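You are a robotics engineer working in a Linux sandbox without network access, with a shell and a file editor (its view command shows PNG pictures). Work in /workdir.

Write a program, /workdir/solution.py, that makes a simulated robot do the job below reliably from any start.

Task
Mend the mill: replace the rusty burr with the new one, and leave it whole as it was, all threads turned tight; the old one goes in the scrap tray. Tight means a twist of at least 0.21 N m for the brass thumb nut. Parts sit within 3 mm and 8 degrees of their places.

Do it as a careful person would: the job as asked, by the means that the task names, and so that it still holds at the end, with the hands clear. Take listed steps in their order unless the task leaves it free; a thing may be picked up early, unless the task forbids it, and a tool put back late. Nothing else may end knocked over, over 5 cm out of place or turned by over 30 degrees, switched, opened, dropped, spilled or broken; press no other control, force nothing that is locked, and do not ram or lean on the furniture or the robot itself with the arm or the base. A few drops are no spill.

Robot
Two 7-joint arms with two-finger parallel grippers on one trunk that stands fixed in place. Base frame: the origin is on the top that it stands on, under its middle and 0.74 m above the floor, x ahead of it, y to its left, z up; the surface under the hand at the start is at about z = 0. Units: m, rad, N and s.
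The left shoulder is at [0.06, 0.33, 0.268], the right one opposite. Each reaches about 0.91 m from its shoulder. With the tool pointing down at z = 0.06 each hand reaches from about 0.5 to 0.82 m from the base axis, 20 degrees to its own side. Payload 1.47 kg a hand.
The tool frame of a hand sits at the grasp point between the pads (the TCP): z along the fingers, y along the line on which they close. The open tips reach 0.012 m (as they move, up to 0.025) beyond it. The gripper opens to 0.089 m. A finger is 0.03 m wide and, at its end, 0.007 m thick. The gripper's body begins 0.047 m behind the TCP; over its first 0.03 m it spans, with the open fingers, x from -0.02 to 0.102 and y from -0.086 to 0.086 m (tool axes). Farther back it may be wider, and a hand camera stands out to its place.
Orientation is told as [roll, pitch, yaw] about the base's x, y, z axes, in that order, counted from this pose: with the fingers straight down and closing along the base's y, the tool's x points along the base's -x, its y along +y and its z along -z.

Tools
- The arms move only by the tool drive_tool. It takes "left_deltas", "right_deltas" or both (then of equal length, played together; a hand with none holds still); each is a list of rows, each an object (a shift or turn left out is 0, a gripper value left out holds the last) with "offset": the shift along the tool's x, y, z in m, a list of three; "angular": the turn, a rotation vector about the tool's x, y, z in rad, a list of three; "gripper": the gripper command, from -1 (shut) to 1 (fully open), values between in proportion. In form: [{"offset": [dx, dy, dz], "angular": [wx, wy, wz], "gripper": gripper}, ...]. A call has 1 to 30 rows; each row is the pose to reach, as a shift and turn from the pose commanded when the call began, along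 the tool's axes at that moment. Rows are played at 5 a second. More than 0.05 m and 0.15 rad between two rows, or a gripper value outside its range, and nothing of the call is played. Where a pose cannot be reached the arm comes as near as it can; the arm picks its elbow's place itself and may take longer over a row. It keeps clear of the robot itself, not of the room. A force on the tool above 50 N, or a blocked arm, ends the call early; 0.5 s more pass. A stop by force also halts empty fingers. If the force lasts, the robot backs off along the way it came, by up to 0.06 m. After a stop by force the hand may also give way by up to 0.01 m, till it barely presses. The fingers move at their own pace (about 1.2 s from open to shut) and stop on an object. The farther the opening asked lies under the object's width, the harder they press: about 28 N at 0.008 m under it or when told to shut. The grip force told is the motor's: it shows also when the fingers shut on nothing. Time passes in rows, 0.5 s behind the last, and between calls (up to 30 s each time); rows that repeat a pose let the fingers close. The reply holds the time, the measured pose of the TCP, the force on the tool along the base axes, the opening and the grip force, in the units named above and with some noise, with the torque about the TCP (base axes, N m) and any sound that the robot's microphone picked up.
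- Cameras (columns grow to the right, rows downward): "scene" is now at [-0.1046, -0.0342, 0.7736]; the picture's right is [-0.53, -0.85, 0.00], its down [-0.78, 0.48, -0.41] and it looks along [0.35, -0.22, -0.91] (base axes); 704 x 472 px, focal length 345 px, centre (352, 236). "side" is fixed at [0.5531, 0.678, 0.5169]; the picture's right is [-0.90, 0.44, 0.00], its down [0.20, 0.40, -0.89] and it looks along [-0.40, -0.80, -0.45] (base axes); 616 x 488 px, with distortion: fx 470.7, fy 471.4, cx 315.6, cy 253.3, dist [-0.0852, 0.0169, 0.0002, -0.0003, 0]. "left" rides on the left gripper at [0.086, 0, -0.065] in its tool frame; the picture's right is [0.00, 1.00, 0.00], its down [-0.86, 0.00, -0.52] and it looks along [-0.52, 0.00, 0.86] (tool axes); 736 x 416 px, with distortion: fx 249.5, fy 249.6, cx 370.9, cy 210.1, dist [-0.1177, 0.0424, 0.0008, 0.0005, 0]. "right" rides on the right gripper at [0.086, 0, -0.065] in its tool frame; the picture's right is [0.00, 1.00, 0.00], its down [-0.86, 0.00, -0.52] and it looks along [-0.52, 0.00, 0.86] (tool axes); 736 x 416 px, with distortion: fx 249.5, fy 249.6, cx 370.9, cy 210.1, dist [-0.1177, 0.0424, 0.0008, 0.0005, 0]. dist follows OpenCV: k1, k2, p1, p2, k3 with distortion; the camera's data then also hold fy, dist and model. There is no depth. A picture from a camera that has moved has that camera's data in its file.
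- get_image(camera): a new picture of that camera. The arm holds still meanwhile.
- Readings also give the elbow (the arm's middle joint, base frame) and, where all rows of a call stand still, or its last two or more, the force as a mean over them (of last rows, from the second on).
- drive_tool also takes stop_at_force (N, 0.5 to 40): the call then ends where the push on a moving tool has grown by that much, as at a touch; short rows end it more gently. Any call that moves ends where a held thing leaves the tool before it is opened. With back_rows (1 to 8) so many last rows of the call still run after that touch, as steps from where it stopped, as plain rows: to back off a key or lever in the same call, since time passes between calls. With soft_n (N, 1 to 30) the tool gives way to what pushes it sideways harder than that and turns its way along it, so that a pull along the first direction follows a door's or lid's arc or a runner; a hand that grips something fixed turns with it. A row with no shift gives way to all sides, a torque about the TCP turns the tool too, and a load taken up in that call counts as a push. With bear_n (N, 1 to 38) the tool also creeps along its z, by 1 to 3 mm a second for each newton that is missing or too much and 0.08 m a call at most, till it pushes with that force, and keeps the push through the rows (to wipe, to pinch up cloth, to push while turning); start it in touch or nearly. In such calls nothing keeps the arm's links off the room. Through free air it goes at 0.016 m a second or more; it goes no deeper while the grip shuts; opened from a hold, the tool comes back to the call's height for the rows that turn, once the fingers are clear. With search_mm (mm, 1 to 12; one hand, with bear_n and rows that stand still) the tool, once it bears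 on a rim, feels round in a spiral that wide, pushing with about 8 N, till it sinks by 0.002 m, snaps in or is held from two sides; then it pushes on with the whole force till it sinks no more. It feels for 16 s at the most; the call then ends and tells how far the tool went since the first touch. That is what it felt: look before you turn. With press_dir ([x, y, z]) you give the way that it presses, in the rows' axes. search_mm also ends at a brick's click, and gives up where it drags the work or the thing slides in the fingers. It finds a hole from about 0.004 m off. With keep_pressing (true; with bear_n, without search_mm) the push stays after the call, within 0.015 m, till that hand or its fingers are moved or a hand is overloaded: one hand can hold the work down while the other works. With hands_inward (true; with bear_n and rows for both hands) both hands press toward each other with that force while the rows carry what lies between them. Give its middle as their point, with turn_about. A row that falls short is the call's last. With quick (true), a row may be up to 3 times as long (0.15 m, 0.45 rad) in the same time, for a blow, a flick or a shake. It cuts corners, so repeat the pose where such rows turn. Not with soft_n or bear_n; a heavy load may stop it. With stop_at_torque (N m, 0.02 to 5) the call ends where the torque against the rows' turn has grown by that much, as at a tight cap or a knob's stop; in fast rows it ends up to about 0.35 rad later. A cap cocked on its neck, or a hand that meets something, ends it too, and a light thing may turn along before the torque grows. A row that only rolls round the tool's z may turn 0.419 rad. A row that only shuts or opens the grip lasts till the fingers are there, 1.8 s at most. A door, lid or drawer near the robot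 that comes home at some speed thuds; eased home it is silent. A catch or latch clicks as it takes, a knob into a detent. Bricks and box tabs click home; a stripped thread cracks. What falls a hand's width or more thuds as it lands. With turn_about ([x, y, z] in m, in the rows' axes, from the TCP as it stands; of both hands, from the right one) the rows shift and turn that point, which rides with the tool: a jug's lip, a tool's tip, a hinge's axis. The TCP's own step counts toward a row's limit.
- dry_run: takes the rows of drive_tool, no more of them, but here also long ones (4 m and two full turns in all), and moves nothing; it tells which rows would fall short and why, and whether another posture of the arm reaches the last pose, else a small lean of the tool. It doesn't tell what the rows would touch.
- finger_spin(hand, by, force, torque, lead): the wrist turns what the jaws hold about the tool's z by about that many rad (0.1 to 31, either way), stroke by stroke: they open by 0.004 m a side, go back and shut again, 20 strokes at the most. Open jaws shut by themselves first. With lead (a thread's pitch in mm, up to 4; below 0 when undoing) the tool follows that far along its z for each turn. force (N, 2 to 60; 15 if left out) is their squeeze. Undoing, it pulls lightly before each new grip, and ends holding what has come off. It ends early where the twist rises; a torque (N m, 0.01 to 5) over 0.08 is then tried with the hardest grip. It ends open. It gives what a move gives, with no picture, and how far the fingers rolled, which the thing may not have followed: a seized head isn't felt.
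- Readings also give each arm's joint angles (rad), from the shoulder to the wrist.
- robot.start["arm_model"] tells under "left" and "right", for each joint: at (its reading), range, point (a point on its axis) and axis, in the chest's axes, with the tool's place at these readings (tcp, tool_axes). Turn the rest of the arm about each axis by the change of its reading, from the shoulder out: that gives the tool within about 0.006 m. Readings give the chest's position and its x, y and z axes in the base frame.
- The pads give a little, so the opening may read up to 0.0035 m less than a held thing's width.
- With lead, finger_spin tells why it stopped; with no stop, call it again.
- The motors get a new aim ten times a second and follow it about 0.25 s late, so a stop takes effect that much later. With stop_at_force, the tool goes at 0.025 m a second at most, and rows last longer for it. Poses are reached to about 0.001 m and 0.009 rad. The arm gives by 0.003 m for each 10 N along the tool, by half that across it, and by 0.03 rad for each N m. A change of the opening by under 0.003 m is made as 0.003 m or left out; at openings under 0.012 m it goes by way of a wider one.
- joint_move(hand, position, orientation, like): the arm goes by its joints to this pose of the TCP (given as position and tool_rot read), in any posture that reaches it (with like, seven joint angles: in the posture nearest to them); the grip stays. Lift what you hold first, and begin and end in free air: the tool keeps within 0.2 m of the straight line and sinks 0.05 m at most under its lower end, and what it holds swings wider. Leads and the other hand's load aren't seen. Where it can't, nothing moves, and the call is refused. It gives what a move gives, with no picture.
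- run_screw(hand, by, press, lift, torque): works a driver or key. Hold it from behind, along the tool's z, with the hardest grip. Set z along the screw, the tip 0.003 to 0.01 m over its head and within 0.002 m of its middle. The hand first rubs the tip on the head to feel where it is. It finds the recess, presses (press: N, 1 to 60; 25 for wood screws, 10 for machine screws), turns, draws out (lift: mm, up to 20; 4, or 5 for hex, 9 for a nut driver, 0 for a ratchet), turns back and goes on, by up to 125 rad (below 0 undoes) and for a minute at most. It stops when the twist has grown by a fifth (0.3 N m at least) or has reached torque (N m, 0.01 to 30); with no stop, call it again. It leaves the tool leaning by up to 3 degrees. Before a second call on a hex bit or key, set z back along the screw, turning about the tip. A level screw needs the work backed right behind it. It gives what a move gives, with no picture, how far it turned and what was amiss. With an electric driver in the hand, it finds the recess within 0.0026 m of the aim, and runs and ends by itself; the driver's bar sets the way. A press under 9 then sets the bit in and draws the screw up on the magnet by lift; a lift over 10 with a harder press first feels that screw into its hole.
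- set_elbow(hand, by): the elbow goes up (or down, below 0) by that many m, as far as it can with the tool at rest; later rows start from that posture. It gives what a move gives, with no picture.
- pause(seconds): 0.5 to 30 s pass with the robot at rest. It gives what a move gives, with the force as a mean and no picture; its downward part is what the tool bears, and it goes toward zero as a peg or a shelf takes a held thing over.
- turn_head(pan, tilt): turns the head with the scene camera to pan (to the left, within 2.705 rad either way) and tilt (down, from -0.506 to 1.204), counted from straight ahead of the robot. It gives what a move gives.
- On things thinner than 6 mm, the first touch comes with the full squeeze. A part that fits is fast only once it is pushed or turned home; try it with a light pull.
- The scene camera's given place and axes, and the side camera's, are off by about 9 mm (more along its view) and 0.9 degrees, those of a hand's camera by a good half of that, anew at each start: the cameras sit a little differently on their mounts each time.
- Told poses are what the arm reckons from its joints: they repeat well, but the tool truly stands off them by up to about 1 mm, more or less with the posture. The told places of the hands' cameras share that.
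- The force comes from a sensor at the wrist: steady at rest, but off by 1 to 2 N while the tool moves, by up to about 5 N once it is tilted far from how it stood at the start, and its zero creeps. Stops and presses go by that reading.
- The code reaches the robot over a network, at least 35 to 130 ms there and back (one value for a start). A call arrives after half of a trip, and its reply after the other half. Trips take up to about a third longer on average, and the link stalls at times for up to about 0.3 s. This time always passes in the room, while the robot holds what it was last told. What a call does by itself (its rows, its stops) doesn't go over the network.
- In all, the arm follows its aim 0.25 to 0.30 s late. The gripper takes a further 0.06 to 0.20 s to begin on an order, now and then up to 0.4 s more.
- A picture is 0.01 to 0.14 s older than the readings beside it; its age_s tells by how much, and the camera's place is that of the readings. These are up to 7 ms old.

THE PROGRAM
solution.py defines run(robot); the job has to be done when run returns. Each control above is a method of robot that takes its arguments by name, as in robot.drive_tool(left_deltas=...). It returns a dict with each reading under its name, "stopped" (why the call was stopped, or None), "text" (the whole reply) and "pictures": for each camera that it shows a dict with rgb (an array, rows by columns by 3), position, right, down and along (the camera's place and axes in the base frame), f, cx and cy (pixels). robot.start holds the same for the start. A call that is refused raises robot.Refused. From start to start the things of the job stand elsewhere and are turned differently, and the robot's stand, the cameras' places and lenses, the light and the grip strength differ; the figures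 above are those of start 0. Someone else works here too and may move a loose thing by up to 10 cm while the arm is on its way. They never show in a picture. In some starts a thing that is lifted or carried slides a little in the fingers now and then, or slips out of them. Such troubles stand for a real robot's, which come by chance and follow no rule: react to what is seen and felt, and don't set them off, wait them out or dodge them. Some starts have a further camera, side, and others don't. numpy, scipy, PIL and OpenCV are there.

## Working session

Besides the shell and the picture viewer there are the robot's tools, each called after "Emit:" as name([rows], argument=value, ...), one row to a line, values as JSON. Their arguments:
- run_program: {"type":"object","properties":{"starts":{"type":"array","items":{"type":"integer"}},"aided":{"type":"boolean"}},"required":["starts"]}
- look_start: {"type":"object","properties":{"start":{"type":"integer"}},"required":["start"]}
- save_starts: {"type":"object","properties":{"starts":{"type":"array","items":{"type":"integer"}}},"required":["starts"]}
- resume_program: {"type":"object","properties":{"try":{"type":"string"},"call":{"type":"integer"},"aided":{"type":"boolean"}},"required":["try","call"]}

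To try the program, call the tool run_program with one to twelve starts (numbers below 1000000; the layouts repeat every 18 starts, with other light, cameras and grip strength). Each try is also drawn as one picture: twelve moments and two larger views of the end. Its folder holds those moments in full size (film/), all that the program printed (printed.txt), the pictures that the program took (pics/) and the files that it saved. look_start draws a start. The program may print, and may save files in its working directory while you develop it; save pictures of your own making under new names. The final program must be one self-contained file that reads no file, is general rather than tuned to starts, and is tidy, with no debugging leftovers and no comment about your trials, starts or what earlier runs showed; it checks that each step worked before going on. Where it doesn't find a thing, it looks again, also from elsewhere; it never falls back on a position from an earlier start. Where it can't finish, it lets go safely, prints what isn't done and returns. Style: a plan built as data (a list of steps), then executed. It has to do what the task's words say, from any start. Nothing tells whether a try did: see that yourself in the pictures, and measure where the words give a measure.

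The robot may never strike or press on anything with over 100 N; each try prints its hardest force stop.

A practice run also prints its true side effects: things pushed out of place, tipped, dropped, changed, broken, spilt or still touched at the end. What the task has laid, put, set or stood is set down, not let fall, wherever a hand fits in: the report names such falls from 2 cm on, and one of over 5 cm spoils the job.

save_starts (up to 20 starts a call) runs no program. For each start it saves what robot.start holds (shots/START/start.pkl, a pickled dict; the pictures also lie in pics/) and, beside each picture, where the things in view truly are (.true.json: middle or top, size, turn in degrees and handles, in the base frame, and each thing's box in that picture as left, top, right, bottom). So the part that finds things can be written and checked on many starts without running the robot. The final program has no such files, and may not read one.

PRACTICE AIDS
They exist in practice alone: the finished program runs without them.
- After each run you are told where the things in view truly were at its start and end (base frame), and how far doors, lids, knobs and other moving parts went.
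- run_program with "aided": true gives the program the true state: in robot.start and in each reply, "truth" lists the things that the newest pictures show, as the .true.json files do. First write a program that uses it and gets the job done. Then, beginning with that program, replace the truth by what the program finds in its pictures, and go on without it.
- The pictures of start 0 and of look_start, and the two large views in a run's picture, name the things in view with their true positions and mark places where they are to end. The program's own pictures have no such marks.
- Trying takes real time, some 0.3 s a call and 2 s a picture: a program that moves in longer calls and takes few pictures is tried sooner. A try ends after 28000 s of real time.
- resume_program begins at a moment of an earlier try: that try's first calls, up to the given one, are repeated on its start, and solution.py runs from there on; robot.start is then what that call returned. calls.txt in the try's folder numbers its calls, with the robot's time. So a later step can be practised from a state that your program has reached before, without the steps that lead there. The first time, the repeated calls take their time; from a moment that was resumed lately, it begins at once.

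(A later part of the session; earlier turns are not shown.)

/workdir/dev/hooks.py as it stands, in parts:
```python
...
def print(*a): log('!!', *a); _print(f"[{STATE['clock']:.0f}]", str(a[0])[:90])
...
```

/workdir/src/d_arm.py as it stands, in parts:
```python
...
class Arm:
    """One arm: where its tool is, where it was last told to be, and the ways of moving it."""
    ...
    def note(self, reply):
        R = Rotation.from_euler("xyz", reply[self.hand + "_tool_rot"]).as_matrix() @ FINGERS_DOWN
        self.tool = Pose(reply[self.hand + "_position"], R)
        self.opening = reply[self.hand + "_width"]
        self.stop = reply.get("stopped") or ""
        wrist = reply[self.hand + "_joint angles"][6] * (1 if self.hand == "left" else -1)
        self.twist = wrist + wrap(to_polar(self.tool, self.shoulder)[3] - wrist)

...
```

```bash
cd /workdir; cat dev/hooks.py; cat dev/sum.sh; sed -n 1,140p runs/019_start222/log.txt | cut -c1-220
```

```text
# ================= development hooks (not part of the final program) =================
import pickle, sys, time, traceback
LOG = open('log.txt', 'w'); TRUTH = {}; STATE = dict(n=0, clock=0.0, last=None, fresh={}); _print = print
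TN = {NUT: 'brass thumb nut', CRANK: 'mill crank', OLD_BURR: 'rusty burr', NEW_BURR: 'new burr', MILL: 'coffee mill', TRAY: 'scrap tray'}
MID = {NUT: (0, 0, 0.0085), CRANK: (0.038, 0, 0.021), OLD_BURR: (0, 0, 0.0285), NEW_BURR: (0, 0, 0.0285), MILL: (0, 0, 0.083), TRAY: (0, 0, 0.0125)}
def log(*a): _print(f"[{STATE['clock']:.0f}]", *a, file=LOG, flush=True)
def print(*a): log('!!', *a); _print(f"[{STATE['clock']:.0f}]", str(a[0])[:90])
def fm(v, k=1, n=0): return '(' + ','.join(f'{x * k:.{n}f}' for x in v) + ')'
def says(th, ps):
    t = STATE['fresh'].get(TN[th]); s = f'{th.name} {fm(ps.p, 1000)} y{math.degrees(ps.yaw):.0f} t{math.degrees(ps.tilt):.0f}'
    if t: s += ' err' + fm(np.r_[(ps.to_world(MID[th]) - t['centre']) * 1000, math.degrees(wrap(ps.yaw - math.radians(t['yaw']), th.period)) if th.period else 0, math.degrees(ps.tilt) - t['tilt']], 1, 1)
    return s
class Spy:
    def __init__(s, robot): s.r = robot; s.start = robot.start; s.Refused = robot.Refused; STATE['last'] = robot.start; s.calls = 0
    def __getattr__(s, name):
        def call(**kw):
            s.calls += 1
            r = getattr(s.r, name)(**kw)
            if name == 'get_image':
                STATE['n'] += 1; STATE['fresh'] = {t['name']: t for t in r.get('truth') or []}; tag = sys._getframe(2).f_code.co_name
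                pickle.dump(dict(pic=r['pictures']['right'], last={k: v for k, v in STATE['last'].items() if k != 'pictures'}, truth=r.get('truth')), open(f"x_{STATE['n']:03d}_{tag}.pkl", 'wb'))
                log(f"  #{s.calls} pic {STATE['n']} {tag}")
            elif name == 'dry_run':
                if 'every row' not in r['text']: log(f'  #{s.calls} dry', r['text'][:170].replace('\n', ' '))
            else:
                STATE['last'] = r; STATE['clock'] = r['clock']; rows = kw.get('right_deltas') or []
                f = sys._getframe(1)
                while f.f_code.co_name in ('drive', 'follow', 'glide'): f = f.f_back
                c = to_polar(Pose(r['right_position'], Rotation.from_euler('xyz', r['right_tool_rot']).as_matrix() @ FINGERS_DOWN))
                log(f"  #{s.calls} {f.f_code.co_name}/{len(rows)} p{fm(r['right_position'], 1000, 1)} tw{c[3]:.2f} ln{fm(c[4:], 1, 2)} F{fm(r['right_force'], 1, 1)} Tz{r['right_torque'][2]} w{r['right_width'] * 1000:.1f} q3={r['right_joint angles'][2]:.1f}", str(r['stopped'] or '').replace('stopped in row', 'S').replace(' (right hand)', '')[:60])
            return r
        return call
def spied(name):
    f = globals()[name]
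    def g(views, thing, *a, **k):
        t0 = time.process_time(); pose, credit = f(views, thing, *a, **k); log(f'    {name}', says(thing, pose), f'credit {credit:.2f} {time.process_time() - t0:.1f}s'); return pose, credit
    globals()[name] = g
spied('track'); spied('recognise')
_attempt = Job.attempt
def attempt(self, action, *things):
    log('==', action.__name__, *[t.name for t in things]); ok = _attempt(self, action, *things)
    if action is Job.survey and ok: log('   ', says(MILL, self.scene.where[MILL]), fm(self.camera.mount.p, 1000, 1))
    pickle.dump(dict(mount=self.camera.mount and (self.camera.mount.p, self.camera.mount.R), table=self.camera.table, where={t.name: (p.p, p.R) for t, p in self.scene.where.items()}, rooms=self.scene.table and self.scene.table.rooms), open(f"state_{action.__name__}.pkl", 'wb'))
    return ok
Job.attempt = attempt
_run = run
def run(robot):
    import os; log(os.getcwd(), os.getpid())
    try: _run(Spy(robot))
    except Exception: log(traceback.format_exc()); _print('EXC', traceback.format_exc()[-300:])
    _print(f"t={STATE['clock']:.0f} pics={STATE['n']} cpu={time.process_time():.0f} mem={__import__('resource').getrusage(0).ru_maxrss >> 10}")
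#!/bin/bash
# short summary of a run batch
for d in /workdir/runs/$1_start*; do echo "#### $d"; grep -E '^\[[0-9]+\] (!!|Traceback)|Error|recognise' $d/log.txt | cut -c1-170; done
[0] /workdir/runs/019_start222 5973
[0] == park_left_arm
[5]   #1 swing/0 p(339.7,-417.0,419.0) tw-2.84 ln(0.00,0.00) F(0.0,0.1,-0.2) Tz0.0 w88.8 q3=0.4 
[5] == survey
[6]   #2 line/1 p(339.7,-417.0,419.0) tw-2.84 ln(0.00,0.00) F(0.0,0.0,-0.2) Tz0.0 w88.8 q3=0.4 
[11]   #3 go/23 p(366.0,-424.9,380.1) tw-0.00 ln(0.00,0.00) F(0.2,0.0,0.1) Tz0.01 w88.8 q3=-0.0 
[12]   #4 straighten/0 p(365.9,-424.9,380.2) tw-0.00 ln(0.00,0.00) F(0.0,0.1,0.1) Tz0.01 w88.8 q3=-0.0 
[14]   #6 views_from/5 p(399.6,-249.7,380.0) tw-0.20 ln(-0.00,-0.00) F(0.2,0.1,-0.1) Tz0.01 w88.8 q3=0.2 
[14]   #7 pic 1 views_from
[16]   #9 views_from/7 p(359.3,-500.2,379.2) tw0.00 ln(-0.00,-0.00) F(0.2,0.2,0.0) Tz0.01 w88.8 q3=-0.1 
[16]   #10 pic 2 views_from
[21]   #12 views_from/18 p(360.0,50.4,380.2) tw-0.60 ln(-0.00,-0.00) F(0.2,0.1,-0.1) Tz0.02 w88.8 q3=0.7 
[21]   #13 pic 3 views_from
[24]   #14 set_jaws/1 p(360.1,50.2,380.0) tw-0.60 ln(-0.00,-0.00) F(0.2,0.0,-0.1) Tz0.02 w50.0 q3=0.7 
[28]   #15 swing/17 p(326.9,-197.8,310.0) tw2.00 ln(0.00,0.00) F(0.3,-0.4,-0.1) Tz0.03 w50.0 q3=0.1 
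[28]   #16 pic 4 survey
[32]   #17 swing/16 p(320.4,-195.5,240.1) tw-0.00 ln(-0.00,0.00) F(-0.1,0.4,0.0) Tz0.01 w50.0 q3=0.5 
[32]   #18 pic 5 survey
[36]   #19 swing/16 p(320.0,-196.7,205.0) tw-2.00 ln(0.00,0.00) F(0.3,0.1,0.1) Tz0.02 w50.0 q3=0.8 
[36]   #20 pic 6 survey
[36]     recognise scrap tray (263,-446,0) y125 t0 err(0.2,-0.0,-0.5,-0.1,0.0) credit 0.74 0.7s
[36]     recognise new burr (400,-402,-0) y36 t0 err(-0.0,-0.2,-0.6,-0.3,0.2) credit 0.70 3.6s
[36]     mill (320,-196,0) y-103 t0 err(-0.1,-0.4,0.0,0.5,0.0) (80.6,-4.9,-64.0)
[36] == lay_aside thumb nut
[54]   #22 set_jaws/1 p(320.0,-196.6,205.1) tw-2.00 ln(0.00,0.00) F(0.2,0.1,0.0) Tz0.02 w46.6 q3=0.8 
[58]   #23 go/18 p(319.9,-196.7,300.7) tw0.09 ln(0.00,-0.00) F(0.0,-0.1,0.0) Tz0.0 w46.6 q3=0.4 
[58]   #24 pic 7 confirm
[58]     track mill (320,-196,0) y-103 t0 err(0.1,-0.1,0.0,0.5,0.0) credit 0.69 0.2s
[58]     track thumb nut (320,-196,153) y-102 t0 err(-0.3,-0.5,-0.2,0.0,0.0) credit 0.69 0.0s
[62]   #25 touch/16 p(320.0,-196.5,220.9) tw0.09 ln(0.00,-0.00) F(0.1,-0.2,0.0) Tz0.02 w46.6 q3=0.4 
[62]   #26 pic 8 confirm
[62]     track mill (320,-196,0) y-103 t0 err(0.1,-0.2,0.0,0.4,0.0) credit 0.62 0.2s
[62]     track thumb nut (320,-196,154) y-106 t0 err(-0.1,-0.5,0.5,0.0,0.0) credit 0.72 0.0s
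[65]   #27 touch/9 p(319.8,-196.7,180.5) tw0.09 ln(0.00,-0.00) F(0.1,-0.1,0.0) Tz0.01 w46.6 q3=0.5 
[67]   #28 set_jaws/1 p(319.6,-196.5,180.5) tw0.09 ln(0.00,-0.00) F(0.0,0.2,0.2) Tz0.04 w28.9 q3=0.5 
[68]   #29 touch/3 p(319.6,-196.5,180.5) tw0.09 ln(0.00,-0.00) F(1.0,-0.6,-0.1) Tz-0.07 w28.9 q3=0.5 S 3: the force on the tool changed by as much as was asked; 
[69]   #30 line/1 p(319.6,-196.5,180.5) tw0.09 ln(0.00,0.00) F(0.2,-1.0,-0.1) Tz0.21 w28.9 q3=0.5 
[70]   #31 set_jaws/1 p(319.6,-196.5,180.4) tw0.09 ln(0.00,0.00) F(0.0,-0.2,0.0) Tz0.01 w40.0 q3=0.5 
[72]   #32 roll/7 p(319.7,-196.4,181.0) tw-2.71 ln(-0.01,-0.00) F(0.2,-0.4,0.3) Tz0.01 w40.0 q3=0.9 
[73]   #33 line/1 p(319.9,-196.4,180.5) tw-2.71 ln(-0.01,0.00) F(0.1,-0.1,0.0) Tz0.01 w40.0 q3=0.9 
[74]   #34 set_jaws/1 p(319.7,-196.3,180.6) tw-2.71 ln(-0.01,0.00) F(-1.0,0.8,0.1) Tz0.0 w29.6 q3=0.9 
[77]   #35 roll/10 p(319.7,-196.3,180.5) tw-2.51 ln(-0.00,0.00) F(0.7,-0.1,0.0) Tz-0.05 w29.6 q3=0.9 
[80]   #36 roll/13 p(319.7,-196.5,181.4) tw2.69 ln(-0.00,-0.00) F(0.4,0.5,0.1) Tz-0.03 w29.6 q3=-0.1 
[82]   #37 touch/3 p(319.7,-196.5,181.4) tw2.69 ln(-0.00,-0.00) F(-1.5,-0.6,0.1) Tz0.03 w29.6 q3=-0.1 S 3: the force on the tool changed by as much as was asked; 
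[83]   #38 line/1 p(319.8,-196.5,181.4) tw2.69 ln(0.00,0.01) F(0.5,0.1,-1.5) Tz-0.02 w29.6 q3=-0.1 
[84]   #39 set_jaws/1 p(320.2,-196.3,181.8) tw2.69 ln(0.00,0.01) F(0.0,-0.1,0.0) Tz0.0 w39.6 q3=-0.1 
[87]   #40 roll/14 p(319.9,-196.5,181.5) tw-2.71 ln(-0.00,0.00) F(0.0,-0.1,0.0) Tz0.01 w39.6 q3=0.9 
[88]   #41 line/1 p(320.2,-196.4,181.7) tw-2.70 ln(-0.00,0.01) F(0.0,0.0,-0.2) Tz0.02 w39.6 q3=0.9 
[90]   #42 set_jaws/1 p(320.0,-196.3,181.7) tw-2.70 ln(-0.00,0.01) F(-1.0,0.8,0.0) Tz0.03 w30.0 q3=0.9 
[93]   #43 roll/14 p(320.1,-196.7,182.7) tw2.70 ln(0.00,0.00) F(0.5,0.7,-1.4) Tz0.0 w29.6 q3=-0.1 
[94]   #44 touch/3 p(320.1,-196.7,182.6) tw2.70 ln(0.00,0.00) F(-0.3,-0.1,-0.1) Tz0.04 w29.6 q3=-0.1 S 3: the force on the tool changed by as much as was asked; 
[95]   #45 line/1 p(320.1,-196.7,182.6) tw2.70 ln(0.00,0.00) F(-0.1,0.0,-0.2) Tz0.03 w29.6 q3=-0.1 
[97]   #46 set_jaws/1 p(320.1,-196.7,182.6) tw2.69 ln(0.00,0.00) F(0.0,-0.1,-0.1) Tz0.02 w40.0 q3=-0.1 
[100]   #47 roll/14 p(320.1,-195.6,183.0) tw-2.70 ln(-0.00,0.00) F(0.1,0.1,-0.1) Tz0.0 w40.0 q3=0.9 
[101]   #48 line/1 p(320.0,-195.9,183.0) tw-2.71 ln(-0.00,0.00) F(0.2,-0.1,-0.1) Tz0.01 w40.0 q3=0.9 
[102]   #49 set_jaws/1 p(320.2,-196.0,183.1) tw-2.71 ln(-0.00,0.00) F(1.5,-0.9,0.1) Tz0.0 w29.2 q3=0.9 
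[106]   #50 roll/14 p(320.3,-196.5,184.0) tw2.70 ln(-0.00,-0.00) F(-0.3,0.1,0.7) Tz0.02 w29.2 q3=-0.1 
[107]   #51 touch/3 p(320.3,-196.5,184.1) tw2.69 ln(-0.00,-0.00) F(-0.1,0.0,-0.2) Tz0.05 w29.2 q3=-0.1 S 3: the force on the tool changed by as much as was asked; 
[108]   #52 line/1 p(320.3,-196.5,184.1) tw2.70 ln(-0.00,0.00) F(2.2,-2.4,0.0) Tz-0.01 w29.2 q3=-0.1 
[109]   #53 set_jaws/1 p(319.6,-195.8,183.9) tw2.70 ln(-0.00,0.00) F(0.1,0.0,-0.1) Tz0.01 w40.3 q3=-0.1 
[113]   #54 roll/14 p(319.7,-195.5,183.7) tw-2.70 ln(-0.00,0.00) F(0.2,0.4,-0.1) Tz0.0 w40.3 q3=0.9 
[114]   #55 line/1 p(319.6,-195.7,183.8) tw-2.70 ln(-0.00,0.00) F(0.1,0.1,-0.1) Tz0.01 w40.3 q3=0.9 
[115]   #56 set_jaws/1 p(320.1,-196.2,183.8) tw-2.69 ln(-0.00,-0.00) F(2.2,-1.5,-0.2) Tz0.0 w29.6 q3=0.9 
[119]   #57 roll/14 p(320.0,-196.3,184.9) tw2.71 ln(-0.00,-0.00) F(2.1,-2.2,0.5) Tz-0.02 w29.6 q3=-0.1 
[120]   #58 touch/3 p(320.0,-196.3,184.9) tw2.71 ln(-0.00,-0.00) F(0.2,-0.4,0.1) Tz0.03 w29.6 q3=-0.1 S 2: the force on the tool changed by as much as was asked; 
[120]   #59 line/1 p(320.0,-196.3,184.9) tw2.69 ln(-0.00,0.00) F(2.7,-1.2,-0.8) Tz0.04 w29.6 q3=-0.1 
[122]   #60 set_jaws/1 p(319.5,-195.8,184.6) tw2.69 ln(0.01,0.00) F(0.1,0.0,-0.1) Tz0.0 w39.6 q3=-0.1 
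[125]   #61 roll/14 p(319.6,-195.8,185.0) tw-2.70 ln(0.00,0.00) F(0.0,-0.2,0.0) Tz0.01 w39.6 q3=0.9 
[126]   #62 line/1 p(319.5,-195.9,184.9) tw-2.71 ln(0.00,0.00) F(0.1,0.0,-0.1) Tz0.0 w39.6 q3=0.9 
[128]   #63 set_jaws/1 p(320.0,-196.2,185.0) tw-2.71 ln(0.00,0.00) F(2.2,-1.6,-0.1) Tz0.0 w30.0 q3=0.9 
[131]   #64 roll/14 p(320.0,-196.3,186.1) tw2.69 ln(0.00,0.00) F(2.8,-2.0,0.3) Tz-0.02 w30.0 q3=-0.1 
[132]   #65 touch/3 p(320.0,-196.3,186.1) tw2.70 ln(0.00,0.00) F(0.7,-0.2,0.2) Tz0.04 w30.0 q3=-0.1 S 3: the force on the tool changed by as much as was asked; 
[133]   #66 line/1 p(320.0,-196.3,186.1) tw2.69 ln(0.00,0.00) F(3.0,-1.8,-0.2) Tz0.03 w30.0 q3=-0.1 
[134]   #67 set_jaws/1 p(319.2,-195.8,185.9) tw2.69 ln(0.00,0.00) F(0.2,0.2,0.0) Tz0.0 w40.0 q3=-0.1 
[138]   #68 roll/14 p(319.9,-196.3,186.3) tw-2.70 ln(-0.00,-0.00) F(0.1,0.1,0.0) Tz0.0 w40.0 q3=0.9 
[139]   #69 line/1 p(319.7,-196.1,186.0) tw-2.71 ln(0.00,-0.00) F(0.2,0.1,0.0) Tz0.0 w40.0 q3=0.9 
[140]   #70 set_jaws/1 p(320.0,-196.3,186.2) tw-2.71 ln(-0.00,-0.00) F(1.6,-0.8,0.1) Tz-0.02 w29.2 q3=0.9 
[143]   #71 roll/14 p(320.1,-196.4,187.0) tw2.70 ln(-0.00,-0.00) F(2.5,-1.5,0.2) Tz-0.02 w29.2 q3=-0.1 
[144]   #72 touch/3 p(320.1,-196.4,187.0) tw2.70 ln(-0.00,-0.00) F(0.7,0.0,0.3) Tz0.04 w29.2 q3=-0.1 S 2: the force on the tool changed by as much as was asked; 
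[145]   #73 line/1 p(320.1,-196.4,187.0) tw2.70 ln(-0.00,-0.00) F(3.0,-1.7,-0.3) Tz0.01 w29.2 q3=-0.1 
[147]   #74 set_jaws/1 p(319.1,-195.9,187.0) tw2.69 ln(0.01,0.00) F(0.2,-0.1,0.0) Tz0.0 w39.2 q3=-0.1 
[150]   #75 roll/14 p(319.3,-196.1,187.6) tw-2.70 ln(0.00,0.00) F(0.1,-0.2,-0.1) Tz0.03 w39.2 q3=0.9 
[151]   #76 line/1 p(319.3,-196.1,187.6) tw-2.71 ln(0.00,0.00) F(0.1,-0.1,-0.2) Tz0.02 w39.2 q3=0.9 
[152]   #77 set_jaws/1 p(319.8,-196.4,187.7) tw-2.71 ln(-0.00,-0.00) F(2.3,-1.6,0.0) Tz0.04 w29.6 q3=0.9 
[156]   #78 roll/14 p(320.0,-196.6,188.5) tw2.70 ln(-0.00,-0.00) F(2.6,-1.9,0.3) Tz-0.01 w29.2 q3=-0.1 
[157]   #79 touch/3 p(320.0,-196.6,188.5) tw2.70 ln(-0.00,-0.00) F(0.7,-0.2,0.1) Tz0.04 w29.2 q3=-0.1 S 3: the force on the tool changed by as much as was asked; 
[158]   #80 line/1 p(320.0,-196.6,188.5) tw2.68 ln(0.00,0.00) F(3.4,-1.6,-0.3) Tz0.01 w29.2 q3=-0.1 
[159]   #81 set_jaws/1 p(319.3,-195.9,188.6) tw2.68 ln(0.00,0.00) F(0.1,-0.1,-0.1) Tz0.01 w40.3 q3=-0.1 
[163]   #82 roll/14 p(319.6,-196.0,188.2) tw-2.70 ln(0.00,0.00) F(-0.1,-0.1,-0.1) Tz0.01 w40.3 q3=0.8 
[164]   #83 line/1 p(319.3,-195.8,187.8) tw-2.72 ln(0.00,0.00) F(0.1,-0.1,0.0) Tz0.01 w40.3 q3=0.8 
[165]   #84 set_jaws/1 p(319.7,-196.1,187.9) tw-2.71 ln(0.00,0.00) F(2.0,-1.6,0.1) Tz0.0 w30.0 q3=0.8 
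[168]   #85 roll/14 p(319.7,-196.2,188.7) tw2.69 ln(-0.00,0.00) F(2.8,-1.7,-0.1) Tz0.01 w30.0 q3=-0.2 
[170]   #86 touch/3 p(319.4,-196.1,189.8) tw2.69 ln(-0.00,0.00) F(1.2,-0.6,-0.2) Tz0.01 w30.0 q3=-0.2 S 3: the force on the tool changed by as much as was asked; 
[171]   #87 line/1 p(319.5,-196.2,189.4) tw2.69 ln(-0.00,0.00) F(1.0,-0.3,-0.7) Tz0.01 w29.6 q3=-0.2 
[172]   #88 set_jaws/1 p(319.6,-196.1,189.5) tw2.69 ln(-0.00,0.00) F(0.0,0.0,0.0) Tz0.01 w40.0 q3=-0.2 
[175]   #89 roll/14 p(320.0,-196.6,189.4) tw-2.69 ln(0.00,0.00) F(0.1,-0.3,-0.3) Tz0.0 w40.0 q3=0.8 
[176]   #90 line/1 p(319.7,-195.9,189.6) tw-2.70 ln(0.00,0.00) F(0.0,-0.1,0.0) Tz0.0 w40.0 q3=0.8 
[177]   #91 set_jaws/1 p(320.0,-196.1,189.7) tw-2.70 ln(0.00,0.00) F(1.3,-1.1,0.1) Tz0.0 w30.0 q3=0.8 
[181]   #92 roll/14 p(319.4,-196.4,190.7) tw2.70 ln(-0.00,0.00) F(-1.0,-0.4,0.3) Tz-0.22 w30.0 q3=-0.2 
[182]   #93 touch/3 p(319.4,-196.4,190.7) tw2.70 ln(-0.00,0.00) F(-0.3,-0.4,0.0) Tz-0.02 w30.0 q3=-0.2 S 3: the force on the tool changed by as much as was asked; 
[183]   #94 line/1 p(319.4,-196.4,190.7) tw2.70 ln(0.00,0.00) F(-1.7,-2.3,1.0) Tz-0.18 w30.0 q3=-0.2 
[184]   #95 set_jaws/1 p(320.0,-195.6,190.7) tw2.71 ln(0.00,0.00) F(-0.1,-0.4,0.0) Tz0.01 w40.0 q3=-0.2 
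[188]   #96 roll/14 p(320.0,-195.6,190.1) tw-2.71 ln(0.00,-0.00) F(0.1,-0.2,0.1) Tz0.01 w40.0 q3=0.8 
[188]   #97 line/1 p(320.1,-195.8,190.2) tw-2.70 ln(0.00,-0.00) F(0.1,-0.2,-0.1) Tz0.01 w40.0 q3=0.8 
[190]   #98 set_jaws/1 p(319.8,-195.6,190.2) tw-2.70 ln(0.01,-0.00) F(-1.2,0.5,0.0) Tz0.0 w29.6 q3=0.8 
[194]   #99 roll/14 p(325.9,-197.4,193.9) tw2.71 ln(0.00,-0.02) F(6.0,-0.6,-4.1) Tz0.0 w0.0 q3=-0.2 S 14: the held thing left the tool; the commanded pose is no
[194] !! setback: the thumb nut does not come off
[196]   #100 set_jaws/1 p(327.5,-195.6,194.7) tw2.71 ln(0.00,-0.03) F(2.8,5.1,-0.6) Tz-0.14 w50.3 q3=-0.2 
[198]   #101 touch/9 p(324.4,-196.5,235.3) tw2.70 ln(0.00,-0.02) F(0.0,-0.1,-0.3) Tz0.02 w49.6 q3=-0.2 
[200]   #103 set_jaws/1 p(324.4,-196.7,234.9) tw2.70 ln(0.00,-0.02) F(0.0,-0.1,-0.2) Tz0.01 w49.6 q3=-0.2 
[205]   #104 go/22 p(320.5,-196.3,311.4) tw0.04 ln(0.00,0.01) F(-0.4,0.1,-0.2) Tz0.01 w49.6 q3=0.3 
[205]   #105 pic 9 confirm
[205]     track mill (309,-187,-0) y-100 t0 err(1.1,-5.7,0.0,35.6,0.0) credit 0.21 0.1s
[208]   #107 views_from/14 p(319.5,-196.1,229.9) tw1.60 ln(0.00,0.01) F(0.2,-0.1,0.1) Tz0.01 w49.6 q3=0.0 
[208]   #108 pic 10 views_from
[212]   #110 views_from/13 p(319.8,-196.8,229.5) tw-0.00 ln(0.01,0.00) F(0.1,-0.2,-0.1) Tz0.0 w49.6 q3=0.3 
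[212]   #111 pic 11 views_from
[216]   #113 views_from/13 p(319.9,-196.6,230.2) tw-1.60 ln(0.00,0.01) F(0.1,0.1,0.0) Tz0.02 w49.6 q3=0.6 
[216]   #114 pic 12 views_from
[216]     recognise mill (308,-181,-2) y44 t0 err(-0.2,0.5,-1.7,-0.0,0.0) credit 0.47 0.6s
[216] !! setback: the mill is not where it was
[219]   #115 set_jaws/1 p(319.9,-196.5,230.1) tw-1.60 ln(0.00,0.01) F(0.1,0.0,0.0) Tz0.01 w67.7 q3=0.6 
[220]   #117 set_jaws/1 p(319.9,-196.5,230.1) tw-1.60 ln(0.00,0.01) F(0.0,0.0,0.0) Tz0.02 w47.7 q3=0.6 
[224]   #118 go/14 p(307.9,-180.5,309.3) tw-0.09 ln(0.00,0.01) F(0.1,-0.2,0.1) Tz0.0 w47.7 q3=0.3 
[224]   #119 pic 13 confirm
[224]     track mill (308,-181,-2) y-136 t0 err(-0.1,0.3,-1.7,-0.1,0.0) credit 0.64 0.1s
[224]     track thumb nut (308,-181,162) y-139 t0 err(-0.2,0.1,0.1,0.0,0.0) credit 0.69 0.0s
[228]   #120 touch/17 p(308.0,-180.3,227.9) tw-0.10 ln(0.01,0.01) F(0.0,0.0,0.0) Tz0.02 w47.7 q3=0.4 
[228]   #121 pic 14 confirm
[228]     track mill (308,-181,-2) y-136 t0 err(-0.1,0.3,-1.7,0.0,0.0) credit 0.54 0.2s
[228]     track thumb nut (308,-181,162) y-136 t0 err(-0.1,0.1,0.0,0.0,0.0) credit 0.72 0.0s
[231]   #122 touch/9 p(307.1,-180.6,187.8) tw-0.10 ln(0.01,0.01) F(0.2,0.0,0.1) Tz0.01 w47.7 q3=0.4 
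[233]   #123 set_jaws/1 p(307.3,-180.7,188.1) tw-0.10 ln(0.00,0.01) F(0.7,-1.0,0.3) Tz0.01 w29.6 q3=0.4 
[234]   #124 touch/3 p(307.6,-180.4,193.2) tw-0.10 ln(0.01,0.01) F(0.1,-0.1,-0.8) Tz0.02 w29.6 q3=0.4 
[235]   #125 touch/4 p(307.3,-180.5,213.9) tw-0.10 ln(0.01,0.01) F(0.2,-0.1,-0.5) Tz0.01 w29.6 q3=0.4 
[235]   #126 pic 15 set_down
[235]     track thumb nut (308,-180,188) y-134 t0 err(0.3,0.1,0.3,0.0,0.3) credit 0.83 0.1s
[235]     track thumb nut (308,-180,188) y-136 t0 err(0.1,0.0,0.1,0.0,0.0) credit 0.82 0.0s
[240]   #128 go/13 p(268.2,59.2,51.1) tw-0.01 ln(0.02,0.01) F(0.0,-0.1,-0.6) Tz0.01 w29.6 q3=0.7 
[242]   #129 touch/14 p(269.1,59.7,26.8) tw-0.00 ln(0.01,0.01) F(0.2,-0.1,0.4) Tz0.01 w29.6 q3=0.6 S 11: the force on the tool changed by as much as was asked;
```

```bash
cd /workdir; ls runs/019_start222 runs/019_start222/film | head -80; sed -n 80,102p runs/019_start222/calls.txt | cut -c1-400
```

```text
runs/019_start222:
calls.txt
film
film.png
log.txt
pics
printed.txt
solution.py
state_inspect.pkl
state_lay_aside.pkl
state_park_left_arm.pkl
state_scrap.pkl
state_seat_burr.pkl
state_seat_crank.pkl
state_start_nut.pkl
state_survey.pkl
state_tighten.pkl
state_withdraw.pkl
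x_001_views_from.pkl
x_002_views_from.pkl
x_003_views_from.pkl
x_004_survey.pkl
x_005_survey.pkl
x_006_survey.pkl
x_007_confirm.pkl
x_008_confirm.pkl
x_009_confirm.pkl
x_010_views_from.pkl
x_011_views_from.pkl
x_012_views_from.pkl
x_013_confirm.pkl
x_014_confirm.pkl
x_015_set_down.pkl
x_016_confirm.pkl
x_017_confirm.pkl
x_018_confirm.pkl
x_019_set_down.pkl
x_020_confirm.pkl
x_021_views_from.pkl
x_022_views_from.pkl
x_023_views_from.pkl
x_024_confirm.pkl
x_025_confirm.pkl
x_026_views_from.pkl
x_027_views_from.pkl
x_028_views_from.pkl
x_029_confirm.pkl
x_030_confirm.pkl
x_031_views_from.pkl
x_032_views_from.pkl
x_033_views_from.pkl
x_034_confirm.pkl
x_035_confirm.pkl
x_036_views_from.pkl
x_037_views_from.pkl
x_038_views_from.pkl
x_039_views_from.pkl
x_040_views_from.pkl
x_041_views_from.pkl
x_042_views_from.pkl
x_043_views_from.pkl
x_044_views_from.pkl
x_045_views_from.pkl
x_046_views_from.pkl
x_047_views_from.pkl
x_048_views_from.pkl
x_049_views_from.pkl
x_050_views_from.pkl
x_051_views_from.pkl
x_052_views_from.pkl
x_053_views_from.pkl
x_054_views_from.pkl
x_055_views_from.pkl
x_056_views_from.pkl
x_057_views_from.pkl
x_058_views_from.pkl
x_059_views_from.pkl
x_060_views_from.pkl
x_061_views_from.pkl
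x_062_views_from.pkl
80 158.1 s drive_tool
81 159.1 s drive_tool
82 162.6 s drive_tool
83 163.5 s drive_tool
84 164.9 s drive_tool
85 168.4 s drive_tool
86 169.7 s drive_tool
87 170.6 s drive_tool
88 171.8 s drive_tool
89 175.3 s drive_tool
90 176.2 s drive_tool
91 177.4 s drive_tool
92 180.9 s drive_tool
93 182.0 s drive_tool
94 182.9 s drive_tool
95 184.1 s drive_tool
96 187.6 s drive_tool
97 188.5 s drive_tool
98 189.7 s drive_tool
99 193.8 s drive_tool
100 195.9 s drive_tool
101 198.4 s drive_tool
102 198.6 s dry_run
```

```bash
cd /workdir; cat dev/e12.py; cat dev/mk.sh; for d in runs/01[3-9]_start*; do awk '/== lay_aside thumb nut/{f=1} /== lay_aside crank/{f=0} f' $d/log.txt | grep -E 'touch/3 ' | awk -v d=$d '{split($4,a,","); gsub(/\)/,"",a[3]); s=s" "a[3]} END{print d, NR, s}'; done | cut -c1-140
```

```text
def run(robot):
    arm = Arm(robot, "right")
    t0 = arm.twist
    out = []
    for k in range(30):
        row = {"angular": [0, 0, 0.02]}
        r = robot.drive_tool(right_deltas=[row] * 3)
        arm.note(r)
        out.append(f"{t0 - arm.twist:.3f}:{r['right_torque'][2]:.2f}")
        if k % 3 == 2:
            t = {t['name']: t['yaw'] for t in robot.get_image(camera='right')['truth']}
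            out.append(f"[{t.get('coffee mill')} {t.get('brass thumb nut')} {t.get('mill crank')}]")
    print(" ".join(out))
    print(r['text'][-700:])
    arm.aim = arm.tool
    arm.set_jaws(0.05)
    arm.line(arm.aim.raised(0.06))
#!/bin/bash
cd /workdir; cat src/[a-f]_*.py "$@" > solution.py; python3 -m pyflakes solution.py 2>/dev/null | head; python3 -c "import ast;ast.parse(open('solution.py').read())"; wc -l solution.py
runs/013_start0 9  180.5 180.5 181.6 183.3 183.9 184.9 186.5 187.2 193.1
runs/013_start15 8  179.9 180.8 181.8 183.2 184.1 185.1 186.1 192.1
runs/013_start3 9  180.2 181.3 182.3 183.4 184.5 185.0 186.1 188.4 194.0
runs/013_start9 8  180.4 181.0 182.5 183.7 184.6 186.2 186.6 192.9
runs/014_start0 9  180.8 181.4 182.5 183.9 184.6 186.2 186.9 188.1 193.9
runs/014_start1 9  180.6 181.4 183.1 184.1 184.8 185.8 187.4 188.8 194.5
runs/014_start11 9  181.2 181.7 182.9 183.9 185.1 185.8 187.6 188.3 194.0
runs/014_start14 9  180.7 181.8 182.8 183.7 185.0 185.8 187.2 188.1 193.8
runs/014_start15 8  180.6 181.8 182.8 184.2 185.4 186.6 187.1 193.2
runs/014_start17 9  180.9 181.9 183.2 183.5 185.0 186.5 187.0 187.9 194.4
runs/014_start3 9  180.7 181.6 182.5 183.7 184.6 185.8 187.1 187.6 193.9
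runs/014_start4 9  181.0 181.5 182.5 184.0 184.8 186.2 187.0 188.0 194.0
runs/015_start19 9  180.8 181.7 183.3 184.1 185.5 186.2 187.5 188.9 194.8
runs/015_start20 8  180.5 181.7 182.6 183.9 185.3 186.0 187.1 193.1
runs/015_start21 9  180.8 181.2 181.3 183.5 184.7 185.5 186.0 188.3 194.6
runs/015_start23 9  180.8 181.5 182.6 184.3 185.0 186.3 187.3 188.1 194.8
runs/015_start24 9  180.9 181.5 182.7 183.6 184.1 186.0 185.7 188.1 194.1
runs/015_start25 9  181.0 181.7 183.2 183.9 185.3 186.1 187.1 188.0 194.9
runs/015_start26 9  180.9 181.9 182.4 183.8 184.7 185.9 187.0 187.7 194.2
runs/015_start27 9  181.1 181.2 182.7 183.9 185.4 185.8 187.1 188.1 194.6
runs/015_start28 9  180.5 181.3 182.5 183.6 183.8 186.1 187.1 188.2 193.9
runs/015_start30 9  180.8 181.8 182.7 184.0 185.1 186.6 187.0 188.2 194.3
runs/015_start31 9  180.7 181.8 182.0 183.1 184.6 186.1 187.3 188.0 194.0
runs/015_start33 9  180.7 181.5 182.7 183.7 185.1 185.7 187.3 188.2 194.0
runs/016_start20 0 
runs/017_start26 0 
runs/018_start200 9  180.6 181.7 182.4 184.0 184.7 186.1 187.3 188.0 193.9
runs/018_start201 9  180.9 181.6 182.6 183.9 185.3 186.2 187.7 188.2 194.7
runs/018_start202 9  180.6 181.9 182.7 183.8 185.0 185.9 187.3 188.5 193.8
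runs/018_start203 9  180.5 182.0 182.9 184.0 185.4 186.2 187.7 188.8 194.3
runs/018_start204 9  180.7 181.7 182.5 184.2 184.6 185.9 187.2 188.9 194.1
runs/018_start205 9  180.6 181.7 183.0 185.1 185.5 186.2 187.2 188.4 194.7
runs/018_start206 9  180.8 181.5 181.5 184.0 184.7 186.0 187.1 188.0 194.0
runs/018_start207 9  181.1 181.4 183.2 183.7 184.8 186.3 187.0 188.3 193.8
runs/018_start208 9  180.4 181.6 181.7 183.9 184.7 186.1 186.9 187.9 194.5
runs/018_start209 8  180.8 181.4 183.1 184.7 184.8 186.3 186.9 193.1
runs/018_start210 9  180.8 182.0 182.8 183.9 185.1 186.1 187.2 188.2 194.1
runs/018_start211 9  181.0 181.8 182.9 183.8 185.1 185.9 187.8 188.2 194.3
runs/019_start208 9  180.6 181.8 182.4 183.8 185.0 186.0 186.7 188.4 194.2
runs/019_start212 9  180.8 181.6 182.6 184.1 184.8 186.1 186.8 188.1 194.3
runs/019_start213 9  180.7 181.7 183.3 183.9 184.8 186.2 186.9 188.3 194.3
runs/019_start214 9  180.6 181.9 182.8 183.7 185.2 186.6 187.6 188.7 194.2
runs/019_start215 9  180.6 181.8 183.2 183.6 185.5 185.8 186.8 188.3 194.1
runs/019_start216 9  180.6 181.5 182.7 183.7 185.3 186.1 187.2 188.2 193.9
runs/019_start217 8  180.7 181.6 182.7 183.8 185.0 186.5 187.1 192.9
runs/019_start218 9  180.9 181.8 182.7 184.1 184.9 185.7 187.0 190.4 194.0
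runs/019_start219 9  180.8 181.6 183.0 183.5 183.8 185.9 187.3 188.0 194.4
runs/019_start220 9  180.5 181.4 182.9 183.6 185.0 185.9 187.3 188.1 194.0
runs/019_start221 9  180.4 181.6 182.0 184.1 184.9 186.4 187.0 188.1 194.2
runs/019_start222 11  180.5 181.4 182.6 184.1 184.9 186.1 187.0 188.5 189.8 190.7 193.2awk: fatal: cannot open file `runs/016_start20/log.txt' for reading: No such file or directory
awk: fatal: cannot open file `runs/017_start26/log.txt' for reading: No such file or directory
```

```bash
cd /workdir; cat > dev/e13.py <<'EOF'


def run(robot):
    arm = Arm(robot, "right")
    def tr():
        t = {t['name']: t for t in robot.get_image(camera='right')['truth']}
        return " ".join(f"{n[:9]}:{[round(c*1000,1) for c in t[n]['centre']]} y{t[n]['yaw']} t{t[n].get('tilt')}" for n in ('coffee mill', 'brass thumb nut', 'mill crank') if n in t)
    print(tr())
    for k in range(14):
        r = robot.drive_tool(right_deltas=[{"offset": [0, 0, -0.00008], "angular": [0, 0, -0.386]}])
        arm.note(r)
        print(k, np.round(arm.tool.p * 1000, 1), r['right_force'], r['right_torque'], r['right_width'], r['stopped'])
        if k % 3 == 1: print('   ', tr())
    print(r['text'][-500:])
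    arm.aim = arm.tool
    for k in range(4):
        r = robot.drive_tool(right_deltas=[{"offset": [0, 0, -0.001]}])
        arm.note(r)
        print(k, np.round(arm.tool.p * 1000, 1), r['right_force'], r['right_torque'], r['right_width'], r['stopped'])
    print('   ', tr())
EOF
dev/mk.sh dev/e13.py
```

```text
1591 solution.py
```

Emit:
resume_program(try="019_start222", call=91, aided=true)

```text
start 222: the program ran to its end; ended at 194 s after 25 calls; force stops 0; side effects: cm nut is still touched; picture: runs/020_start222/film.png
truly, at the start (base frame, m): coffee mill middle [0.32, -0.196, 0.083], turned -103.0 degrees; new burr middle [0.4, -0.402, 0.029], turned -144.0 degrees; mill crank middle [0.311, -0.234, 0.161], turned -103.0 degrees; brass thumb nut middle [0.32, -0.196, 0.162], turned -103.0 degrees; rusty burr middle [0.32, -0.196, 0.123], turned -103.0 degrees; scrap top [0.263, -0.446, 0.004], turned 125.0 degrees; leaflet middle [0.598, 0.012, 0.133], turned -85.0 degrees; scrap tray middle [0.263, -0.446, 0.013], turned 125.0 degrees
truly, at the end (base frame, m): coffee mill middle [0.32, -0.196, 0.083], turned -102.0 degrees; new burr middle [0.4, -0.402, 0.029], turned -144.0 degrees; mill crank middle [0.311, -0.236, 0.158], turned -102.0 degrees; brass thumb nut middle [0.32, -0.196, 0.174], turned -150.0 degrees; rusty burr middle [0.319, -0.196, 0.123], turned -102.0 degrees; scrap top [0.263, -0.446, 0.004], turned 125.0 degrees; scrap tray middle [0.263, -0.446, 0.013], turned 125.0 degrees; leaflet middle [0.598, 0.012, 0.133], turned -85.0 degrees
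0.12] 0.0296 None
    coffee mi:[320.0, -196.0, 83.0] y-102.0 t0 brass thu:[320.0, -196.0, 170.0] y-151.0 t0 mill cran:[311.0, -236.0, 158.0] y-102.0 t6
2 [ 320.1 -196.7  190. ] [0.0, 0.0, 0.2] [0.01, 0.01, -0.26] 0.03 None
3 [ 320.3 -196.6  190.1] [0.7, -0.3, 0.2] [0.05, 0.0, -0.35] 0.0296 None
4 [ 320.2 -196.4  190.2] [0.6, -0.1, 0.3] [0.03, -0.03, -0.08] 0.0292 None
    coffee mi:[320.0, -196.0, 83.0] y-102.0 t0 brass thu:[320.0, -196.0, 170.0] y-151.0 t0 mill cran:[311.0, -235.0, 158.0] y-102.0 t6
5 [ 320.3 -196.3  190.3] [0.3, 0.3, 0.2] [0.04, 0.02, -0.15] 0.0296 None
6 [ 320.1 -196.4  190.3] [0.0, 0.1, 0.3] [0.0, 0.02, -0.26] 0.03 None
7 [ 319.9 -196.   190.5] [-0.2, 0.8, 0.1] [0.0, -0.03, -0.39] 0.0296 None
    coffee mi:[320.0, -196.0, 83.0] y-102.0 t0 brass thu:[320.0, -196.0, 170.0] y-151.0 t0 mill cran:[311.0, -236.0, 158.0] y-102.0 t6
8 [ 319.9 -196.   190.4] [0.1, -0.2, 0.2] [0.01, -0.03, -0.06] 0.0292 None
9 [ 319.9 -196.6  190.5] [0.0, -1.7, 0.6] [0.03, -0.01, -0.17] 0.03 None
10 [ 319.9 -196.4  190.5] [0.2, 0.4, -0.1] [0.04, -0.01, -0.31] 0.03 None
    coffee mi:[320.0, -196.0, 83.0] y-102.0 t0 brass thu:[320.0, -196.0, 170.0] y-151.0 t0 mill cran:[311.0, -236.0, 158.0] y-102.0 t6
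11 [ 320.  -196.5  190.9] [1.0, -0.1, -1.8] [0.09, -0.02, -0.41] 0.0292 None
12 [ 319.4 -196.1  191. ] [-0.2, -1.2, 0.6] [0.02, 0.01, -0.05] 0.0292 None
13 [ 319.5 -196.2  191. ] [-0.1, -0.5, -0.2] [0.01, 0.01, -0.21] 0.03 None
    coffee mi:[320.0, -196.0, 83.0] y-102.0 t0 brass thu:[320.0, -196.0, 170.0] y-151.0 t0 mill cran:[311.0, -236.0, 158.0] y-102.0 t6
left_elbow: [-0.067, 0.377, 0.533]
right_position: [0.3195, -0.1962, 0.191]
right_tool_rot: [0.0, 0.0, 0.033]
right_force: [-0.1, -0.5, -0.2]
right_torque: [0.01, 0.01, -0.21]
right_width: 0.03
right_gripper_force: 27.5
right_joint angles: [0.649, -0.599, -0.161, 2.681, -0.105, 1.058, -2.609]
right_elbow: [-0.0319, -0.4111, 0.5392]
right joints allow a turn about the tool's z of: [6.283, -1.571]
chest position: [0.0, 0.0001, 0.2679]
chest axes: [[1.0, 0.0, 0.0], [0.0, 1.0, 0.0], [0.0, 0.0, 1.0]]
0 [ 319.5 -196.2  191. ] [0.8, 0.3, -2.8] [0.02, -0.02, -0.13] 0.03 None
1 [ 319.8 -196.1  193.2] [-0.1, -0.2, -1.0] [0.03, 0.0, 0.01] 0.03 None
2 [ 320. -196.  194.] [0.0, -0.2, -1.0] [0.03, 0.01, 0.0] 0.03 None
3 [ 320.  -196.   194.7] [0.1, -0.1, -1.0] [0.02, 0.02, 0.01] 0.03 None
    coffee mi:[320.0, -196.0, 83.0] y-102.0 t0 brass thu:[320.0, -196.0, 174.0] y-150.0 t0 mill cran:[311.0, -236.0, 158.0] y-102.0 t6
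```

```bash
cd /workdir; for d in runs/01[3-589]_start*; do awk '/== lay_aside thumb nut/{f=1} /== lay_aside crank/{f=0} f' $d/log.txt | grep -E 'roll/1[34] .*tw2\.' | awk -v d=$d '{for(i=1;i<=NF;i++) if($i ~ /^Tz/) s=s" "substr($i,3)} END{print d, s}'; done | cut -c1-140; awk '/== lay_aside thumb nut/{f=1} /== lay_aside crank/{f=0} f' runs/019_start218/log.txt | sed -n 52,78p | cut -c1-190
```

```text
runs/013_start0  -0.01 -0.02 -0.02 -0.03 -0.03 -0.04 -0.04 -0.01
runs/013_start15  -0.03 -0.02 -0.01 -0.01 0.02 0.0 0.0
runs/013_start3  -0.02 0.01 0.01 0.0 -0.02 0.01 -0.03 0.01
runs/013_start9  0.03 0.04 -0.03 0.04 -0.02 0.03 0.0
runs/014_start0  0.0 -0.04 -0.01 -0.01 0.01 -0.02 0.0 -0.02
runs/014_start1  0.02 -0.03 0.0 0.0 -0.03 0.0 0.01 0.01
runs/014_start11  -0.03 -0.04 -0.02 -0.01 -0.03 -0.02 -0.02 0.0
runs/014_start14  0.01 0.0 -0.02 -0.01 0.0 0.02 -0.01 0.0
runs/014_start15  -0.03 -0.03 0.01 -0.01 -0.01 -0.02 0.0
runs/014_start17  0.02 -0.01 -0.02 -0.03 -0.03 0.02 -0.02 -0.01
runs/014_start3  -0.04 -0.02 -0.01 -0.01 0.04 -0.02 -0.01 0.01
runs/014_start4  0.02 -0.03 -0.02 -0.02 -0.02 -0.03 -0.04 0.0
runs/015_start19  0.0 -0.01 -0.04 -0.05 -0.04 -0.04 -0.04 -0.01
runs/015_start20  0.02 -0.04 -0.02 -0.03 -0.02 -0.01 0.01
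runs/015_start21  0.02 0.0 -0.02 -0.02 0.04 -0.03 -0.03 0.0
runs/015_start23  -0.03 0.0 -0.03 0.0 0.0 0.0 -0.01 0.0
runs/015_start24  0.02 0.01 0.03 0.0 0.05 -0.01 0.02 0.02
runs/015_start25  0.01 -0.02 -0.02 0.01 -0.01 -0.01 0.0 0.01
runs/015_start26  -0.03 0.01 0.01 0.0 -0.03 -0.03 -0.03 0.0
runs/015_start27  -0.02 -0.03 -0.03 -0.03 -0.02 -0.03 -0.02 0.01
runs/015_start28  0.02 -0.02 0.01 -0.02 -0.04 -0.04 -0.05 -0.02
runs/015_start30  0.0 -0.04 -0.02 0.02 0.01 -0.02 -0.01 0.0
runs/015_start31  0.01 0.02 -0.04 -0.04 -0.05 0.0 -0.04 -0.02
runs/015_start33  -0.04 -0.03 -0.01 -0.04 -0.02 -0.02 -0.03 0.0
runs/018_start200  -0.03 -0.03 -0.03 -0.03 -0.03 -0.04 -0.03 0.01
runs/018_start201  0.03 -0.04 -0.03 -0.03 -0.01 -0.02 -0.04 0.01
runs/018_start202  -0.03 -0.01 -0.04 -0.04 -0.04 0.0 -0.04 -0.02
runs/018_start203  0.02 -0.04 -0.01 -0.02 -0.04 -0.03 -0.02 0.01
runs/018_start204  0.02 -0.03 -0.02 -0.03 -0.02 -0.03 -0.03 0.01
runs/018_start205  -0.01 -0.04 -0.01 -0.03 -0.03 -0.03 -0.03 0.01
runs/018_start206  0.02 0.0 -0.03 0.01 0.0 -0.04 -0.01 -0.01
runs/018_start207  0.0 0.01 -0.02 0.02 -0.03 -0.03 -0.04 0.0
runs/018_start208  -0.03 -0.01 -0.01 -0.01 -0.04 0.01 0.01 -0.01
runs/018_start209  0.02 -0.03 0.0 -0.03 -0.04 -0.02 -0.01
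runs/018_start210  -0.04 -0.04 -0.04 -0.04 -0.04 -0.04 -0.04 0.0
runs/018_start211  -0.04 0.0 -0.03 -0.03 -0.03 -0.03 -0.04 0.01
runs/019_start208  -0.04 -0.03 -0.04 -0.03 -0.03 -0.04 0.0 0.0
runs/019_start212  -0.02 0.03 0.01 -0.01 0.01 -0.03 -0.02 0.01
runs/019_start213  0.02 -0.03 0.0 -0.03 0.0 -0.01 -0.02 -0.01
runs/019_start214  -0.02 0.0 -0.02 -0.02 0.04 -0.03 -0.03 0.0
runs/019_start215  -0.01 -0.03 -0.02 -0.03 -0.02 0.02 -0.01 -0.01
runs/019_start216  0.02 0.03 -0.03 -0.03 -0.03 -0.02 -0.03 -0.01
runs/019_start217  -0.03 0.03 -0.01 -0.02 -0.02 -0.02 0.01
runs/019_start218  0.02 -0.03 -0.03 -0.03 -0.03 -0.04 -0.03 -0.01
runs/019_start219  0.05 -0.02 0.01 -0.01 0.0 -0.02 0.01 0.0
runs/019_start220  0.03 0.0 -0.01 -0.03 -0.04 -0.04 -0.03 -0.01
runs/019_start221  0.03 -0.03 -0.02 -0.01 -0.01 0.02 0.0 0.0
runs/019_start222  -0.03 0.0 0.02 -0.02 -0.02 -0.02 -0.01 0.01 -0.22 0.0
[132]   #68 roll/14 p(384.4,-268.5,186.0) tw-2.70 ln(-0.00,0.01) F(-0.1,0.3,-0.1) Tz0.0 w40.0 q3=0.9 
[133]   #69 line/1 p(384.3,-268.5,185.8) tw-2.70 ln(-0.00,0.00) F(-0.1,0.3,-0.1) Tz0.0 w40.0 q3=0.9 
[134]   #70 set_jaws/1 p(384.2,-267.7,185.9) tw-2.70 ln(-0.00,0.01) F(-1.6,2.2,0.6) Tz0.01 w29.7 q3=0.9 
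[138]   #71 roll/14 p(383.8,-267.5,187.0) tw2.70 ln(-0.00,0.00) F(-1.5,3.3,0.1) Tz-0.04 w29.7 q3=-0.1 
[139]   #72 touch/3 p(383.8,-267.5,187.0) tw2.71 ln(-0.00,0.00) F(-3.1,3.4,1.1) Tz-0.02 w29.7 q3=-0.1 S 3: the force on the tool changed by as much as was asked; 
[140]   #73 line/1 p(383.8,-267.4,187.0) tw2.70 ln(-0.00,0.00) F(-3.0,2.9,1.3) Tz0.02 w29.7 q3=-0.1 
[142]   #74 set_jaws/1 p(383.8,-267.4,186.9) tw2.70 ln(-0.00,0.00) F(0.0,0.2,0.1) Tz-0.01 w39.6 q3=-0.1 
[145]   #75 roll/14 p(384.7,-268.8,187.5) tw-2.71 ln(-0.00,0.00) F(-0.1,0.1,0.2) Tz-0.01 w39.6 q3=0.9 
[146]   #76 line/1 p(384.9,-268.3,187.2) tw-2.71 ln(-0.00,0.00) F(0.0,0.1,0.1) Tz0.0 w39.6 q3=0.9 
[147]   #77 set_jaws/1 p(384.4,-267.3,187.4) tw-2.72 ln(-0.00,0.00) F(-1.7,2.3,0.8) Tz0.0 w29.7 q3=0.9 
[150]   #78 roll/14 p(384.1,-267.7,188.3) tw2.68 ln(-0.00,-0.00) F(-1.6,2.8,0.8) Tz-0.03 w29.7 q3=-0.1 
[152]   #79 touch/3 p(384.0,-268.3,190.4) tw2.69 ln(-0.00,-0.00) F(0.1,-0.1,-0.8) Tz0.0 w29.7 q3=-0.1 S 3: the force on the tool changed by as much as was asked; 
[153]   #80 line/1 p(384.6,-267.6,188.2) tw2.69 ln(-0.00,0.00) F(-0.7,0.5,-0.2) Tz0.0 w29.7 q3=-0.1 
[154]   #81 set_jaws/1 p(384.6,-267.6,188.2) tw2.69 ln(-0.00,0.00) F(-0.1,0.3,0.0) Tz0.0 w40.0 q3=-0.1 
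[157]   #82 roll/14 p(385.2,-267.5,188.3) tw-2.71 ln(0.00,0.00) F(-0.1,0.2,-0.1) Tz0.0 w40.0 q3=0.8 
[158]   #83 line/1 p(385.1,-267.4,188.3) tw-2.71 ln(0.00,0.00) F(-0.1,0.1,0.0) Tz-0.01 w40.0 q3=0.8 
[160]   #84 set_jaws/1 p(385.1,-267.4,188.3) tw-2.71 ln(0.00,0.00) F(0.0,-0.1,0.2) Tz0.0 w28.8 q3=0.8 
[163]   #85 roll/14 p(384.9,-267.1,189.0) tw2.69 ln(-0.00,0.01) F(-0.1,0.1,0.1) Tz-0.01 w28.8 q3=-0.1 
[164]   #86 touch/3 p(384.8,-267.4,194.0) tw2.69 ln(-0.00,0.00) F(0.0,0.3,-0.9) Tz-0.01 w28.8 q3=-0.1 
[166]   #87 touch/4 p(385.0,-267.2,214.2) tw2.69 ln(-0.00,0.00) F(0.0,0.2,-0.9) Tz-0.01 w28.8 q3=-0.1 
[166]   #88 pic 9 set_down
[166]     track thumb nut (384,-267,188) y-76 t0 err(0.8,-0.1,0.0,0.0,-0.8) credit 0.90 0.1s
[166]     track thumb nut (384,-267,188) y-76 t0 err(0.6,-0.0,0.1,0.0,-0.9) credit 0.90 0.0s
[171]   #90 go/20 p(250.0,-80.8,52.1) tw0.00 ln(0.00,0.00) F(0.1,0.2,-1.1) Tz0.0 w28.8 q3=0.8 
[174]   #91 touch/14 p(249.5,-81.5,26.9) tw0.00 ln(0.00,0.00) F(-0.4,0.2,0.8) Tz0.01 w28.8 q3=0.8 S 11: the force on the tool changed by as much as was asked;
[175]   #92 set_jaws/1 p(250.3,-80.9,26.7) tw0.00 ln(0.00,0.00) F(0.2,0.2,0.1) Tz0.0 w47.3 q3=0.8 
[177]   #93 release/6 p(250.2,-82.3,146.8) tw0.01 ln(0.00,0.00) F(0.3,0.2,-0.1) Tz0.0 w47.3 q3=0.6 
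```

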